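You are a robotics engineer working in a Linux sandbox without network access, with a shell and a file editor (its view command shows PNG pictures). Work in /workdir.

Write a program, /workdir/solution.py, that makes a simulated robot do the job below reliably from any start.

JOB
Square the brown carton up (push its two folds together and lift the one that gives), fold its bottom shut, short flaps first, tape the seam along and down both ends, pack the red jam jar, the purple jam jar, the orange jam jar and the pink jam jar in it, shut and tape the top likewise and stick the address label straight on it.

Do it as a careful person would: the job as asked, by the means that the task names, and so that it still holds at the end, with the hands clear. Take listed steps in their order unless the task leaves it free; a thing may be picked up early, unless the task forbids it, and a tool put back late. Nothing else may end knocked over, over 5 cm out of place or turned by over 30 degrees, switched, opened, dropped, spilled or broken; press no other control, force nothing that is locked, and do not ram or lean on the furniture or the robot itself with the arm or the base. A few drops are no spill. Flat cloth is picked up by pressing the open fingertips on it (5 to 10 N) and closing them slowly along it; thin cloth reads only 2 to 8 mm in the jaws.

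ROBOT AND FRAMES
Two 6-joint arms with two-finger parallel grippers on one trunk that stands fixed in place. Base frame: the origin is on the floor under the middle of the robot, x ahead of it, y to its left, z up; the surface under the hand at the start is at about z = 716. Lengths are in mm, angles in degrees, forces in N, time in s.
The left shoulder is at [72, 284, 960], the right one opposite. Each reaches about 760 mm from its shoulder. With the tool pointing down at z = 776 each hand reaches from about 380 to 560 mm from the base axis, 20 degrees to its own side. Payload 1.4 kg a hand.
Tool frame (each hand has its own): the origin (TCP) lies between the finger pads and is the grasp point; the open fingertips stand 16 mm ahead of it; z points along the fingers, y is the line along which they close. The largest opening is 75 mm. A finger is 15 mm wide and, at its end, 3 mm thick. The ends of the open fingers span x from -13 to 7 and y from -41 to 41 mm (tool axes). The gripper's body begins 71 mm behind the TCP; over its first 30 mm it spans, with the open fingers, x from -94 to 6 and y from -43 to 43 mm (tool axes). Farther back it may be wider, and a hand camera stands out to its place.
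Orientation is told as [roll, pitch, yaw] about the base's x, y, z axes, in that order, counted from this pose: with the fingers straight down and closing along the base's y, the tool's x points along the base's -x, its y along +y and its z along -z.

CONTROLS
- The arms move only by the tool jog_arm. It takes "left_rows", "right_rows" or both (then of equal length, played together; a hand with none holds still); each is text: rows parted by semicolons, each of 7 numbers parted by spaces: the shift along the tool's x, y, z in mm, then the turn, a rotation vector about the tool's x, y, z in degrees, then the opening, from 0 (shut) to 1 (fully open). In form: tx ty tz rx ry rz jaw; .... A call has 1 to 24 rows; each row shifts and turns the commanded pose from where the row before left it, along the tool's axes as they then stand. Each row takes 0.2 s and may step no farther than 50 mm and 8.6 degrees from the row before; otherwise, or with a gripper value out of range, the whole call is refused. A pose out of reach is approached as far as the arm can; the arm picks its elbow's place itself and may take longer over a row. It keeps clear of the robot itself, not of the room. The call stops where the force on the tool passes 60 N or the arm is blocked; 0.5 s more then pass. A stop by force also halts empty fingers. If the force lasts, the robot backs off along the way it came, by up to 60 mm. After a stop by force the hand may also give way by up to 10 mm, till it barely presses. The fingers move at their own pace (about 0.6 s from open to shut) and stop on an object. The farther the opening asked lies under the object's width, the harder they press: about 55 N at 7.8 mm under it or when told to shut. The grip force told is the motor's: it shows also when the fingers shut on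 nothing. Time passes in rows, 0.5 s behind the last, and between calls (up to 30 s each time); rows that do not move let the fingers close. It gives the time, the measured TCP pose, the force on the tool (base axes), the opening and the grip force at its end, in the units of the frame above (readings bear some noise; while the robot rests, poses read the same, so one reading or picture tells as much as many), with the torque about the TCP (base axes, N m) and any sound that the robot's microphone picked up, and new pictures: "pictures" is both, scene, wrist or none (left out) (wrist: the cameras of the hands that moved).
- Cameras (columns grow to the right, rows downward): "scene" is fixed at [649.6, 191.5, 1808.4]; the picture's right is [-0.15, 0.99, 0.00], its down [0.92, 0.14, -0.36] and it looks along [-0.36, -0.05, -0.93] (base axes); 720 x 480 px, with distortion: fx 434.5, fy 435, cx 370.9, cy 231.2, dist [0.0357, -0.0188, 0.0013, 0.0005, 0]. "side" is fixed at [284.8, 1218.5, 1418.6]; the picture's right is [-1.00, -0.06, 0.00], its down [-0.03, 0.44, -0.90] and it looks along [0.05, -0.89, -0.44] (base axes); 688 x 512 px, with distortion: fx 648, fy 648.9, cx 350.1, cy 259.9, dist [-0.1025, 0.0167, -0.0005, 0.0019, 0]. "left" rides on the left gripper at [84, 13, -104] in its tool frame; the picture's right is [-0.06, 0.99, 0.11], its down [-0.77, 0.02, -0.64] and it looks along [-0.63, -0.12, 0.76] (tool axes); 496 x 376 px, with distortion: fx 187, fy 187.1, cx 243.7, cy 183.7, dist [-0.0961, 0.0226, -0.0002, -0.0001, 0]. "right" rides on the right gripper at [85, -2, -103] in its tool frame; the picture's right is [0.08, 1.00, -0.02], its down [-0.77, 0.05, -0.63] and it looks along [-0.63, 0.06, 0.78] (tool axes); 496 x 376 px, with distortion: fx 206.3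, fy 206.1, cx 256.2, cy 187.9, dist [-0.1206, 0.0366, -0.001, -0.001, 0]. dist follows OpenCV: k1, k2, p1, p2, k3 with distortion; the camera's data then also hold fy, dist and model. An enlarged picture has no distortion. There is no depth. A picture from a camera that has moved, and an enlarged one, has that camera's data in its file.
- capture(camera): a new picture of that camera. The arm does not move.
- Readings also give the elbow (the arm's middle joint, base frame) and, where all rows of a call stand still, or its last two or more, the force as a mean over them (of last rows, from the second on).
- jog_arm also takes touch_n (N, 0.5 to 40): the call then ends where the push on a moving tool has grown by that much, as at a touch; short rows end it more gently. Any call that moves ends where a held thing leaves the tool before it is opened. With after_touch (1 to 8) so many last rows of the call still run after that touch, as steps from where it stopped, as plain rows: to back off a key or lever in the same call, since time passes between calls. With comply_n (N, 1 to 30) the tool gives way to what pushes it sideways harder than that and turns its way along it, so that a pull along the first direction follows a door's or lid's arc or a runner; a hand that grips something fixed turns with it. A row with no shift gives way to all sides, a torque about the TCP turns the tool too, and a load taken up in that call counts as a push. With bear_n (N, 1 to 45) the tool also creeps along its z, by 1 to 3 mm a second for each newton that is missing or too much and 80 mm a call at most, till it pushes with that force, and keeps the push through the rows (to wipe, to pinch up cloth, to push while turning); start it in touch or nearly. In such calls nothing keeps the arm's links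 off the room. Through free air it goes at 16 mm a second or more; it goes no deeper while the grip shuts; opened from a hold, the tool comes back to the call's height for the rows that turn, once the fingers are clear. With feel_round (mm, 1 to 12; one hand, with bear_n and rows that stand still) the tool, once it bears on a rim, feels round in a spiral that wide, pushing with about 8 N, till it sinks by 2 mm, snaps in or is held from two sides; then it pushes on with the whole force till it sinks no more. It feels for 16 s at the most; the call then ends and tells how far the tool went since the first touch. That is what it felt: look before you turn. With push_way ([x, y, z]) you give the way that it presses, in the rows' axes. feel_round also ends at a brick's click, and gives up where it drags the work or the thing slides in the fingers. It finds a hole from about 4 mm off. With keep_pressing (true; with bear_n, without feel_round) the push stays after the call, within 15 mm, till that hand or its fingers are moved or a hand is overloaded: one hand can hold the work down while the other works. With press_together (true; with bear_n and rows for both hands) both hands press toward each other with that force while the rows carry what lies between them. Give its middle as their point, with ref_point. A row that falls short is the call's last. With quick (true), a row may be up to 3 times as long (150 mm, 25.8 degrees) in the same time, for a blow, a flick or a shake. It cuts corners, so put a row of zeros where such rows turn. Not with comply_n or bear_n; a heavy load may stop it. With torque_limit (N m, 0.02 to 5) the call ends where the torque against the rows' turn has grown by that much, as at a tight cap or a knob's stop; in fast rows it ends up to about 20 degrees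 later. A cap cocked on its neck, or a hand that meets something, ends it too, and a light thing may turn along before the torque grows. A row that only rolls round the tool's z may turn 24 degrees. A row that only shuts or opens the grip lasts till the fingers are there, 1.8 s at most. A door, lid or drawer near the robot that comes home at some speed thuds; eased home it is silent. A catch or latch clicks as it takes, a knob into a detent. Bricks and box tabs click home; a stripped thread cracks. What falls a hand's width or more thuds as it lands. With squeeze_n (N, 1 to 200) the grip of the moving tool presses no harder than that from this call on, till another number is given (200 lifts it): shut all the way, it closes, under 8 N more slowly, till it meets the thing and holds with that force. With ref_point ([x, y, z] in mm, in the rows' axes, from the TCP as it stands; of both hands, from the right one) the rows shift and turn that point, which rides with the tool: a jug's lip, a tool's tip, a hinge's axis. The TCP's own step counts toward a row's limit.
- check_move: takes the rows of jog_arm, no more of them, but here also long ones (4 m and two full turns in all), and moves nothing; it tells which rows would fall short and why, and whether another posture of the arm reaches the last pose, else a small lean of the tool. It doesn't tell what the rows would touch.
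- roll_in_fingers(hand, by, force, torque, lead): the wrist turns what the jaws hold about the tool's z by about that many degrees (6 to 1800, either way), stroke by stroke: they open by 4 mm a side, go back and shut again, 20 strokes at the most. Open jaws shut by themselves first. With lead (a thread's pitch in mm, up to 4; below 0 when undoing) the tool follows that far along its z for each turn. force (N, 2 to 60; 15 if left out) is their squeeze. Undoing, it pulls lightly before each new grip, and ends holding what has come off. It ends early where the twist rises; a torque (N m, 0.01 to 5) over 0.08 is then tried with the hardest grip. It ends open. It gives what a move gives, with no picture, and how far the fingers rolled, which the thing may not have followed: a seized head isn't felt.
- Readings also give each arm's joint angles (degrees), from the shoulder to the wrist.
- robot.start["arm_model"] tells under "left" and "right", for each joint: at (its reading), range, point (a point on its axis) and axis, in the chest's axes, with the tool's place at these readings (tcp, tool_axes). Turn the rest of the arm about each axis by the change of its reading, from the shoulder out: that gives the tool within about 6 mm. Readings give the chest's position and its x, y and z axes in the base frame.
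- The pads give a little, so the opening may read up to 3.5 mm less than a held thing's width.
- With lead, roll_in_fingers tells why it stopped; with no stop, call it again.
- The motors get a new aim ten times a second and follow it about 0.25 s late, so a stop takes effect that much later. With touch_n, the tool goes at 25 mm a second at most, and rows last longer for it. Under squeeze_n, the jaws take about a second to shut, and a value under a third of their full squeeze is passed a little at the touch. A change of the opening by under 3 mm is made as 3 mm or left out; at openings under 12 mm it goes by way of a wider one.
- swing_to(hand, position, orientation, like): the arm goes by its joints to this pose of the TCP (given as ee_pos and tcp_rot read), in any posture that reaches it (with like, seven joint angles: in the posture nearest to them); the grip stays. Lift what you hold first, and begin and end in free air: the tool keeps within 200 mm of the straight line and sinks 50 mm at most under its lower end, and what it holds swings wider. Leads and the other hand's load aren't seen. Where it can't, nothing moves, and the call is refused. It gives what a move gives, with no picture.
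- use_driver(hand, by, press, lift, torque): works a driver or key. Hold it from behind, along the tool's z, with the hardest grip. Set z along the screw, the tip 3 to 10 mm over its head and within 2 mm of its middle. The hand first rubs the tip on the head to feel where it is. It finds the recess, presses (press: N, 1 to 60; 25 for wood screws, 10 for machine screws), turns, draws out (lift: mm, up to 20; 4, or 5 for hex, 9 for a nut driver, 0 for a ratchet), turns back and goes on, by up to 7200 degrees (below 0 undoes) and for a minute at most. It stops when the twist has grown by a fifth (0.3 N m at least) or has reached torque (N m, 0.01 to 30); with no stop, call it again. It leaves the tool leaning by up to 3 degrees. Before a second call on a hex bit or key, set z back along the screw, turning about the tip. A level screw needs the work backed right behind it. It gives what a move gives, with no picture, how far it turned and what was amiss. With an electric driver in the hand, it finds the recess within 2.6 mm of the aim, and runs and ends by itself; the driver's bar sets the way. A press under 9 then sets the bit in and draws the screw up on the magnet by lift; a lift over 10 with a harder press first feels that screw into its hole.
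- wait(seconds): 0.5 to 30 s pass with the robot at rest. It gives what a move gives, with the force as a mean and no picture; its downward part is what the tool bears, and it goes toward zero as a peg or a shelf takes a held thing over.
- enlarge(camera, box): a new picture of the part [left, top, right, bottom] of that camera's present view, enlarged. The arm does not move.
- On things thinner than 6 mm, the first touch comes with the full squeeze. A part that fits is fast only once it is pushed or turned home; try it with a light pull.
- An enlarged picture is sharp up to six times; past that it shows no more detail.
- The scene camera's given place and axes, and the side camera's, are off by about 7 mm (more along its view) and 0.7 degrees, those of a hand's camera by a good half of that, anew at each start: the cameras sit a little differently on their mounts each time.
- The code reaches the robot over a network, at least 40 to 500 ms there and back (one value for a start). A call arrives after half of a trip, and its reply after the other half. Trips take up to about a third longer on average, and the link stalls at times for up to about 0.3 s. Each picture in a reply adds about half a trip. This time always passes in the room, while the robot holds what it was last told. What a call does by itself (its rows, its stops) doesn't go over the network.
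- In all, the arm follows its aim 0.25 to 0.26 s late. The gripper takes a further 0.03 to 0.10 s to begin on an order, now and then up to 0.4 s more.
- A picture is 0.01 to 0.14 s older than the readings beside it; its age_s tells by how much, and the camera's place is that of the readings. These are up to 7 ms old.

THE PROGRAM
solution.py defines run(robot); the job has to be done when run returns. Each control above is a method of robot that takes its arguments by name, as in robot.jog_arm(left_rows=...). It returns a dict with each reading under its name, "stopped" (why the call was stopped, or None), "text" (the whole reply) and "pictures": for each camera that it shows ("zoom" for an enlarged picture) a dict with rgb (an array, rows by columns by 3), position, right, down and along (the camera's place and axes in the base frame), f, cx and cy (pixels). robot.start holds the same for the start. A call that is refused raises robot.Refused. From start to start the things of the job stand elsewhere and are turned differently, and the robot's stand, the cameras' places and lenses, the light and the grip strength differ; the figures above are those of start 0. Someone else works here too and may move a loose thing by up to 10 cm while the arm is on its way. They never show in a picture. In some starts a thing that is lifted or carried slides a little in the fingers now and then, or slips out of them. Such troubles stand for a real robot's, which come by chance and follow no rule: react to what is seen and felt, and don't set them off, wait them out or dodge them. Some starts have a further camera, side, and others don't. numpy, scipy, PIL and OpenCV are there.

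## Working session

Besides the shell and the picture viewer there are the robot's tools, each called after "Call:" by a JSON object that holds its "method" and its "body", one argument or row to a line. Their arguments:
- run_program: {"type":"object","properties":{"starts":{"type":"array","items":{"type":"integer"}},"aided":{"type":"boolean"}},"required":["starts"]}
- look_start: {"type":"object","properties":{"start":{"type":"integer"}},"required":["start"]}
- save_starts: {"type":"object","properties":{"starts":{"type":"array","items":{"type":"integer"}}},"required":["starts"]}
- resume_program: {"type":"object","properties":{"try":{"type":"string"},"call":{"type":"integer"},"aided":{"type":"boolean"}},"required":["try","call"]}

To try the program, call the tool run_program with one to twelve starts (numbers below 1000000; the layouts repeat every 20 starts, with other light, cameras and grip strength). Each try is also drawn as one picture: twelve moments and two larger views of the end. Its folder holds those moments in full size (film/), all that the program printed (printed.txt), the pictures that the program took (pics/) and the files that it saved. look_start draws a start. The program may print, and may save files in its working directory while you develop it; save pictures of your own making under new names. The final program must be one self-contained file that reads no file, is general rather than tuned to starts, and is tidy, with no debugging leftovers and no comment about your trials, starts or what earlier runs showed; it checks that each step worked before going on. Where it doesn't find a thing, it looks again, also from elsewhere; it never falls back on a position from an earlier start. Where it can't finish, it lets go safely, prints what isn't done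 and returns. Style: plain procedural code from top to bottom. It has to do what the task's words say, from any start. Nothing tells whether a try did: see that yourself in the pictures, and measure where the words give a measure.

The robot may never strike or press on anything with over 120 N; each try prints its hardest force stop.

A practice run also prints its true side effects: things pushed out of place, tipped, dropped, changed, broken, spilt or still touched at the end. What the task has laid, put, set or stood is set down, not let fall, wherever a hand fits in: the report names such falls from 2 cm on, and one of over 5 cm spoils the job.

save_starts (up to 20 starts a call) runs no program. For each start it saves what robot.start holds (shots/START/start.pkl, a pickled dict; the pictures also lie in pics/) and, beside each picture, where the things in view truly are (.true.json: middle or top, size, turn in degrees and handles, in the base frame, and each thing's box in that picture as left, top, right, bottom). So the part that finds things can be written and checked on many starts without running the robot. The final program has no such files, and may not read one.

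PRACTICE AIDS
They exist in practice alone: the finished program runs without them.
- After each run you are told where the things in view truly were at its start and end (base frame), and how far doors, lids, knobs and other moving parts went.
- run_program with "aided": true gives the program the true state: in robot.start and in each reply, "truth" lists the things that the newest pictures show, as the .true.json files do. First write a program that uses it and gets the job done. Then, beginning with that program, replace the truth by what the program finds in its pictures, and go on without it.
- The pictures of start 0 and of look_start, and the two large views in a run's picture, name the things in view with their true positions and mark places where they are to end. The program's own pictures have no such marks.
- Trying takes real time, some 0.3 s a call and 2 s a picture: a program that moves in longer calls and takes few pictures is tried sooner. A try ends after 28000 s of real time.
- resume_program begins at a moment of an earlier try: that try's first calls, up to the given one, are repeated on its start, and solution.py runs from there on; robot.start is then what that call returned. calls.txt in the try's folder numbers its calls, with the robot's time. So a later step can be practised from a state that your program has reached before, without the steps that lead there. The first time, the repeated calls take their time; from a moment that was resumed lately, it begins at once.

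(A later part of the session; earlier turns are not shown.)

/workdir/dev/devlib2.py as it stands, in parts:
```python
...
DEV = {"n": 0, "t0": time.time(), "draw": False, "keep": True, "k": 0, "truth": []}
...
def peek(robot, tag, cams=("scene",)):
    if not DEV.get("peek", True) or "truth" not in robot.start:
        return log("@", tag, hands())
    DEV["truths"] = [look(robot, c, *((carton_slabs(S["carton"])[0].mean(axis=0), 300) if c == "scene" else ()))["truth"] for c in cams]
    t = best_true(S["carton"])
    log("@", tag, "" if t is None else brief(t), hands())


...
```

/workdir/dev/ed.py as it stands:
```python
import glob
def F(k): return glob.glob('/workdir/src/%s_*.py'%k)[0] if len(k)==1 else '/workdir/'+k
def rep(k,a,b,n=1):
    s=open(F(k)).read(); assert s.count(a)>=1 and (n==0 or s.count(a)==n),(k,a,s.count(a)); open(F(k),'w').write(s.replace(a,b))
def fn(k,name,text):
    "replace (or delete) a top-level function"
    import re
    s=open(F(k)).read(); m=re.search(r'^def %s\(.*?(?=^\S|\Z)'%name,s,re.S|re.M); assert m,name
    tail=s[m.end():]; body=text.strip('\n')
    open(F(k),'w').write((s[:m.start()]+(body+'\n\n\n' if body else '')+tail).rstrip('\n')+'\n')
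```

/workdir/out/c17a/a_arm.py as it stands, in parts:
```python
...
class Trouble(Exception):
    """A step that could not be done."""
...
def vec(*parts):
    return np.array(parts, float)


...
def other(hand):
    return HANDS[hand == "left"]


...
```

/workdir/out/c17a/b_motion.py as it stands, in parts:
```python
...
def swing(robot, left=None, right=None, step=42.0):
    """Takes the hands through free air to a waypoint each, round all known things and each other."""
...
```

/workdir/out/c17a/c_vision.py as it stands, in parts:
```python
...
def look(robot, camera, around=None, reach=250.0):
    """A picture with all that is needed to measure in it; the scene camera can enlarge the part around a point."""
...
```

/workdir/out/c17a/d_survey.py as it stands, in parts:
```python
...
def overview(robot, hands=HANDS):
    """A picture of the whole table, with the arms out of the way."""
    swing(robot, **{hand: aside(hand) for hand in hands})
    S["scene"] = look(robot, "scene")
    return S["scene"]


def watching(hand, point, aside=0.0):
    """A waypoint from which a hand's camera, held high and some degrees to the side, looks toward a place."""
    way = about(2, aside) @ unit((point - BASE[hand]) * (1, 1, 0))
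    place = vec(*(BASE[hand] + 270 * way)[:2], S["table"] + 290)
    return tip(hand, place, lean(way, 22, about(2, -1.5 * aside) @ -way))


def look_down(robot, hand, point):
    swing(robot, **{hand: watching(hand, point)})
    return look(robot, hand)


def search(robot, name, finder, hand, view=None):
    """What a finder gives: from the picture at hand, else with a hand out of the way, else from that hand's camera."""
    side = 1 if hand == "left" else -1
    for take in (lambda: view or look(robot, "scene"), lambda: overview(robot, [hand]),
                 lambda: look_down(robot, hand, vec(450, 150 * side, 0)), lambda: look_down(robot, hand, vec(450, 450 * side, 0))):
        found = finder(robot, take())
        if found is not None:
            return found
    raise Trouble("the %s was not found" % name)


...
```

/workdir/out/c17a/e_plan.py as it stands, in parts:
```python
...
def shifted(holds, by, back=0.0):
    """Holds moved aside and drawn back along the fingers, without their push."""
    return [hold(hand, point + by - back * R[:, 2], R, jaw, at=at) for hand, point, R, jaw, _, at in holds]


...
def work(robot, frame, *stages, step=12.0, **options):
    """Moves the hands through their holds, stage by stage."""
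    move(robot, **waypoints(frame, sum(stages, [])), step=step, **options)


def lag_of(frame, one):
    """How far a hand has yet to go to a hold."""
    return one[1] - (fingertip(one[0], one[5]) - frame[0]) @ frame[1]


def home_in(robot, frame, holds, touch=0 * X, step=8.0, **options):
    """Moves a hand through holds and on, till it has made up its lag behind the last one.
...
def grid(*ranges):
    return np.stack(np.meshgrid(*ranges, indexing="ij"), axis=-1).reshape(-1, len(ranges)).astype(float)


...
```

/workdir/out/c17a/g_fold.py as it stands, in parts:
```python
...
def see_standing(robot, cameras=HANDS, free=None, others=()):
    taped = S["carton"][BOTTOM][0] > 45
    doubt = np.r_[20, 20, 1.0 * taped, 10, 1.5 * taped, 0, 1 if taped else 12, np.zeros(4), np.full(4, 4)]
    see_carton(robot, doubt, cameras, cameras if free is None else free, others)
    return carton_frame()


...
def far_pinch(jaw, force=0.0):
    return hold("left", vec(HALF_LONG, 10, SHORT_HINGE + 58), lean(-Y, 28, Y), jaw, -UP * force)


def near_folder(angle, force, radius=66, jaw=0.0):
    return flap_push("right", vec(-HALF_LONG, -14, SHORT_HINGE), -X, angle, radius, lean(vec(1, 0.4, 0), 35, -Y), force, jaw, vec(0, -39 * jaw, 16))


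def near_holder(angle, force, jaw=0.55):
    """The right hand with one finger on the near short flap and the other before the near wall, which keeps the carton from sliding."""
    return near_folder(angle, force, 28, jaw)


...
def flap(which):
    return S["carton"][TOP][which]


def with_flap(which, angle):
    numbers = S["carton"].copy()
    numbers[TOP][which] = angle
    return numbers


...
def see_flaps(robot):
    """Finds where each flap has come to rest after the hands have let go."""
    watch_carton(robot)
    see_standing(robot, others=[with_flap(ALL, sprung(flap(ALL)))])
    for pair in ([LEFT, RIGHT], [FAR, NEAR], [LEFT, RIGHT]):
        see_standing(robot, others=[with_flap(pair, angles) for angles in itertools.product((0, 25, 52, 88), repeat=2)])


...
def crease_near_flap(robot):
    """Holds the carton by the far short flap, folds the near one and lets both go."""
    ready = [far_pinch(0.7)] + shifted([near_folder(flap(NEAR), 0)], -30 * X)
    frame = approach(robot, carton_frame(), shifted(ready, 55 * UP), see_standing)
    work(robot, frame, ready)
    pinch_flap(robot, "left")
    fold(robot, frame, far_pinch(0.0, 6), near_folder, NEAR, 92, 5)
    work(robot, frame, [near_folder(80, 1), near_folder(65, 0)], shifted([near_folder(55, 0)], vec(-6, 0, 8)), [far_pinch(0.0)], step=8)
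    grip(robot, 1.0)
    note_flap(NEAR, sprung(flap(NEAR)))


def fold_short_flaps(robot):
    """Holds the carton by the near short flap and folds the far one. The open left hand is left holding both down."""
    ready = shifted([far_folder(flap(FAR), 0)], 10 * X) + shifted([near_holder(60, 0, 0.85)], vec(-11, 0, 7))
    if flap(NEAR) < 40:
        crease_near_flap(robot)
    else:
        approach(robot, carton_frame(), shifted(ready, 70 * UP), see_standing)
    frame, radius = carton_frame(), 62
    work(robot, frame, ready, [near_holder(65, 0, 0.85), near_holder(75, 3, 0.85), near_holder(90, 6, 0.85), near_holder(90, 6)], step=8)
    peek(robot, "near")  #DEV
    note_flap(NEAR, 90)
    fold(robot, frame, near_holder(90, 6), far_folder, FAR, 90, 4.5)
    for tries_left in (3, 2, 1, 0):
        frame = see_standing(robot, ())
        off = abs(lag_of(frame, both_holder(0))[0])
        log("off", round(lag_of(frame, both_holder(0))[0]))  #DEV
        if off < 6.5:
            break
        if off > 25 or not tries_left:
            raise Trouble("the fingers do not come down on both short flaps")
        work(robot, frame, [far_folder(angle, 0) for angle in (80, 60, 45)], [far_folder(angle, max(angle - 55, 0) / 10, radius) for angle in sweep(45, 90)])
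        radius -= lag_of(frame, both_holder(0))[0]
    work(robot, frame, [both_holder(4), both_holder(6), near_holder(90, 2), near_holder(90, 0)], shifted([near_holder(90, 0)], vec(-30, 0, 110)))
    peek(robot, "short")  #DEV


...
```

```bash
cd /workdir && python3 - <<'E'
exec(open('dev/ed.py').read())
fn('d','look_down','''
def other_views(robot, hand):
    """Pictures from above and from a hand's camera, with that hand in one place after the other."""
    yield overview(robot, [hand])
    for y in (150, 450, 900):
        swing(robot, **{hand: watching(hand, vec(450, y if hand == "left" else -y, 0))})
        yield from (look(robot, camera) for camera in (hand, "scene"))
''')
fn('d','search','''
def search(robot, name, finder, hand, view=None):
    """What a finder gives from the picture at hand, or else from other views."""
    for view in itertools.chain([view or look(robot, "scene")], other_views(robot, hand)):
        found = finder(robot, view)
        if found is not None:
            return found
    raise Trouble("the %s was not found" % name)
''')
rep('g','''    work(robot, frame, [near_folder(80, 1), near_folder(65, 0)], shifted([near_folder(55, 0)], vec(-6, 0, 8)), [far_pinch(0.0)], step=8)
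''','''    work(robot, frame, [near_folder(80, 1), near_folder(65, 0)], shifted([near_folder(55, 0), near_folder(55, 0, 25)], vec(-8, 0, 10)), [far_pinch(0.0)], step=8)
''')
rep('g','''    if flap(NEAR) < 40:
        crease''','''    if flap(NEAR) < 40 and flap(FAR) < 15:
        crease''')
rep('g','''    work(robot, frame, ready, [near_holder(65, 0, 0.85), near_holder(75, 3, 0.85), near_holder(90, 6, 0.85), near_holder(90, 6)], step=8)
    peek(robot, "near")  #DEV
''','''    home_in(robot, frame, ready)
    work(robot, frame, [near_holder(65, 0, 0.85), near_holder(75, 3, 0.85), near_holder(90, 6, 0.85), near_holder(90, 6)], step=8)
    peek(robot, "near")  #DEV
    if lag_of(frame, near_holder(90, 0))[2] < -30:
        raise Trouble("the near flap is not held down")
''')
rep('g','''        see_standing(robot, others=[with_flap(pair, angles) for angles in itertools.product((0, 25, 52, 88), repeat=2)])''',
'''        see_standing(robot, others=[with_flap(pair, angles) for angles in grid(*[(angle, 0, 25, 52, 88) for angle in flap(pair)])[1:]])''')
E
sed -n 156,160p runs/098_start67/calls.txt; grep -n "see 3" runs/098_start54/log.txt | sed -n '/\[4[56]/p' | cut -c1-100; sed -n 455,462p runs/098_start54/calls.txt; sed -n 452,459p runs/098_start97/calls.txt; cat dev/d2.py
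```

```text
156 286.7 s jog_arm
157 286.8 s enlarge
158 286.9 s capture
159 286.9 s capture
160 290.1 s jog_arm
278:[454] see 3 (411,41,767) y32 t90 r0 sk91 (90,90,90,90)(-10,-2,-11,-3) (0.83) sd0.7 ERR (0,-1,-1)
280:[459] see 3 (412,42,768) y32 t90 r0 sk90 (90,90,90,90)(-10,-3,-11,-1) (0.77,0.80) sd0.7 ERR (1,-
455 816.2 s jog_arm
456 817.1 s swing_to
457 817.2 s enlarge
458 817.5 s capture
459 817.7 s capture
460 821.8 s jog_arm
461 823.5 s jog_arm
462 824.7 s jog_arm
452 791.3 s jog_arm
453 792.1 s swing_to
454 792.2 s enlarge
455 792.4 s capture
456 792.6 s capture
457 796.2 s jog_arm
458 797.8 s jog_arm
459 799.0 s jog_arm


def part2(robot):
    S["spot"], m = work_spot()
    log("spot", fm(S["spot"]), round(m))
    stand_up(robot)
    set_right(robot)


def part3(robot):
    S["things"]["zone"] = [(*lying(S["spot"] - (0, 0, 6), 100), vec(125, 100, 100))]
    S["park"], m = gun_park()
    S["things"].pop("zone")
    take_gun(robot, False)
    lay_gun(robot, False, S["park"])


def part4(robot):
    fold_short_flaps(robot)
    fold_long_flaps(robot)


def part5(robot):
    take_gun(robot, True)
    tape_seam(robot)
    lay_gun(robot, True, S["park"])


def inspect(robot):
    middle, A = carton_frame()
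    for hand, end in (("right", -1), ("left", 1)):
        pts = middle + grid([end * 104], (-40, 0, 40), (-20, 20, 50)) @ A.T
        view = look(robot, hand)
        q = np.random.default_rng(1).uniform((-80, -15, 40, -78, 15, -112), (80, 85, 165, 78, 165, 112), (20000, 6))
        q = q[room(balls(hand, q), hand).min(axis=0) > 25]
        p, R = forward(hand, view["arms"][hand][0])
        eye, C = R.T @ (view["eye"] - p), R.T @ view["axes"]
        p, R = forward(hand, q)
        eyes, along = p + R @ eye, R @ C[:, 2]
        away = eyes - pts.mean(axis=0)
        score = (unit(away) @ (end * A[:, 0])) / norm(away).clip(200) * ((-unit(away) * along).sum(axis=1) > 0.85) * ((-unit(away) * (R @ C[:, 1])).sum(axis=1) < -0.15)
        swing(robot, **{other(hand): aside(other(hand))})
        swing(robot, **{hand: (*forward(hand, q[score.argmax()]), 0.0)})
        look(robot, hand); log("inspect", hand)
    overview(robot); look(robot, "scene", middle, 180); log("inspect")
```

```bash
cd /workdir && ./mk && cat dev/whole.txt && python3 dev/dry2.py "$(cat dev/whole.txt)" "[1,11]" 2>&1 | tail -12 | cut -c1-200; ./mk; tail -5 solution.py; nproc
```

```text
S["failures"]=0
overview=lambda r: swing(r,aside("left"),aside("right"))
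check_label=lambda r:None
find_label=lambda *a:None
is_shut=lambda r: watch_carton(r) or True
tape_ran=lambda: True
_tf=globals().setdefault("_tf0",tape_far_half); tape_far_half=lambda r,f: _tf(r,f) or True
tell_fold=peek; lag_of=lambda f,o: 0*X
def fold(robot,frame,anchor,folder,k,goal,force): work(robot,frame,*[[anchor,folder(a,2)] for a in sweep(flap(k),goal)]); note_flap(k,goal)
get_to_know_arms=take_stock=lambda r:None
def square(robot):
    slide_flat(robot); open_folds(robot); set_creases(robot); S["carton"][SKEW]=90; note_carton(S["carton"])
def gg(place,t):
    o=[]
    for up in (0,40,75):
        h,pt,R,j,_,at=moved(lying(place,GUN_HEIGHT+up),gun_grasp(t,1.0))[0]; o+=[min(box_gap(balls(h,joints(h,pt,R),1),*b) for b in S["things"]["carton"])]
    return "g%.0f"%min(o)
for st in (look_round,ready_gun,square,stand_up,shut_and_tape,turn_over,shut_and_tape,return_gun,lay_label,press_label):
    LOG.append('|'+st.__name__[:3])
    if st is ready_gun: LOG.append(gg(S["gun"],False))
    if st is return_gun: LOG.append(gg(S["gun's home"],False))
    st(robot)
    if st is stand_up: note_carton(resting(lying(S["spot"], ON_FLAPS)[0], (S["spot"][2], 90, 0), 90, 0, S["carton"][TOP]))
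    if st is turn_over: S["things"].pop("jars")
LOG[:]=[re.sub(r'\d+ / \d+ |!! |\[0\]|\[\d+\](?=pi)','',l) for l in LOG if not re.search(r"HANDS.* -(8|9|10|11|12)$|lean . ([89]|1[0-7])$|lag|renew|label g|off|feeler|flat \(",l)]
1 25s |loo spot (430,-40,28) 30 park (392,372,-84) 30 |rea g93 |squ [10]flat goal (490,-20,-80) 30 [10]y 50.0 18.0 [18, 58, 57] |sta pinch left 52 5 25 |shu [83]seam 0 0 |tur |shu [166]seam 0 0 |ret g
11 30s |loo spot (390,-60,40) 21 park (536,468,-60) 30 |rea g53 |squ [10]flat goal (450,-60,-70) 20 [10]y 25.0 18.0 [64, 57, 55] |sta pinch left 60 0 25 |shu [83]seam 0 0 |tur [123]~lean l 19 |shu [16
        c = best_true(S["carton"])
        if c is not None:
            C, m = about(2, c[YAW]), carton_slabs(np.nan_to_num(c))[0][:4].mean(axis=0)
            o = [fm(c[TOP]), "at", fm((m - frame[0]) @ frame[1]), "ytrs", fm((c[YAW] - atan(*frame[1][1::-1, 0]), c[4] - 90, c[5], c[6] - 90))] + [one[0][0] + fm((fingertip(one[0], one[5]) - m) @ C) for one in pair]
    log("  fold %d F%.1f lag %.0f" % (angle, force, lag), *o, *["F" + fm(felt(one[0], one[5]) @ frame[1]) for one in pair])
2
```

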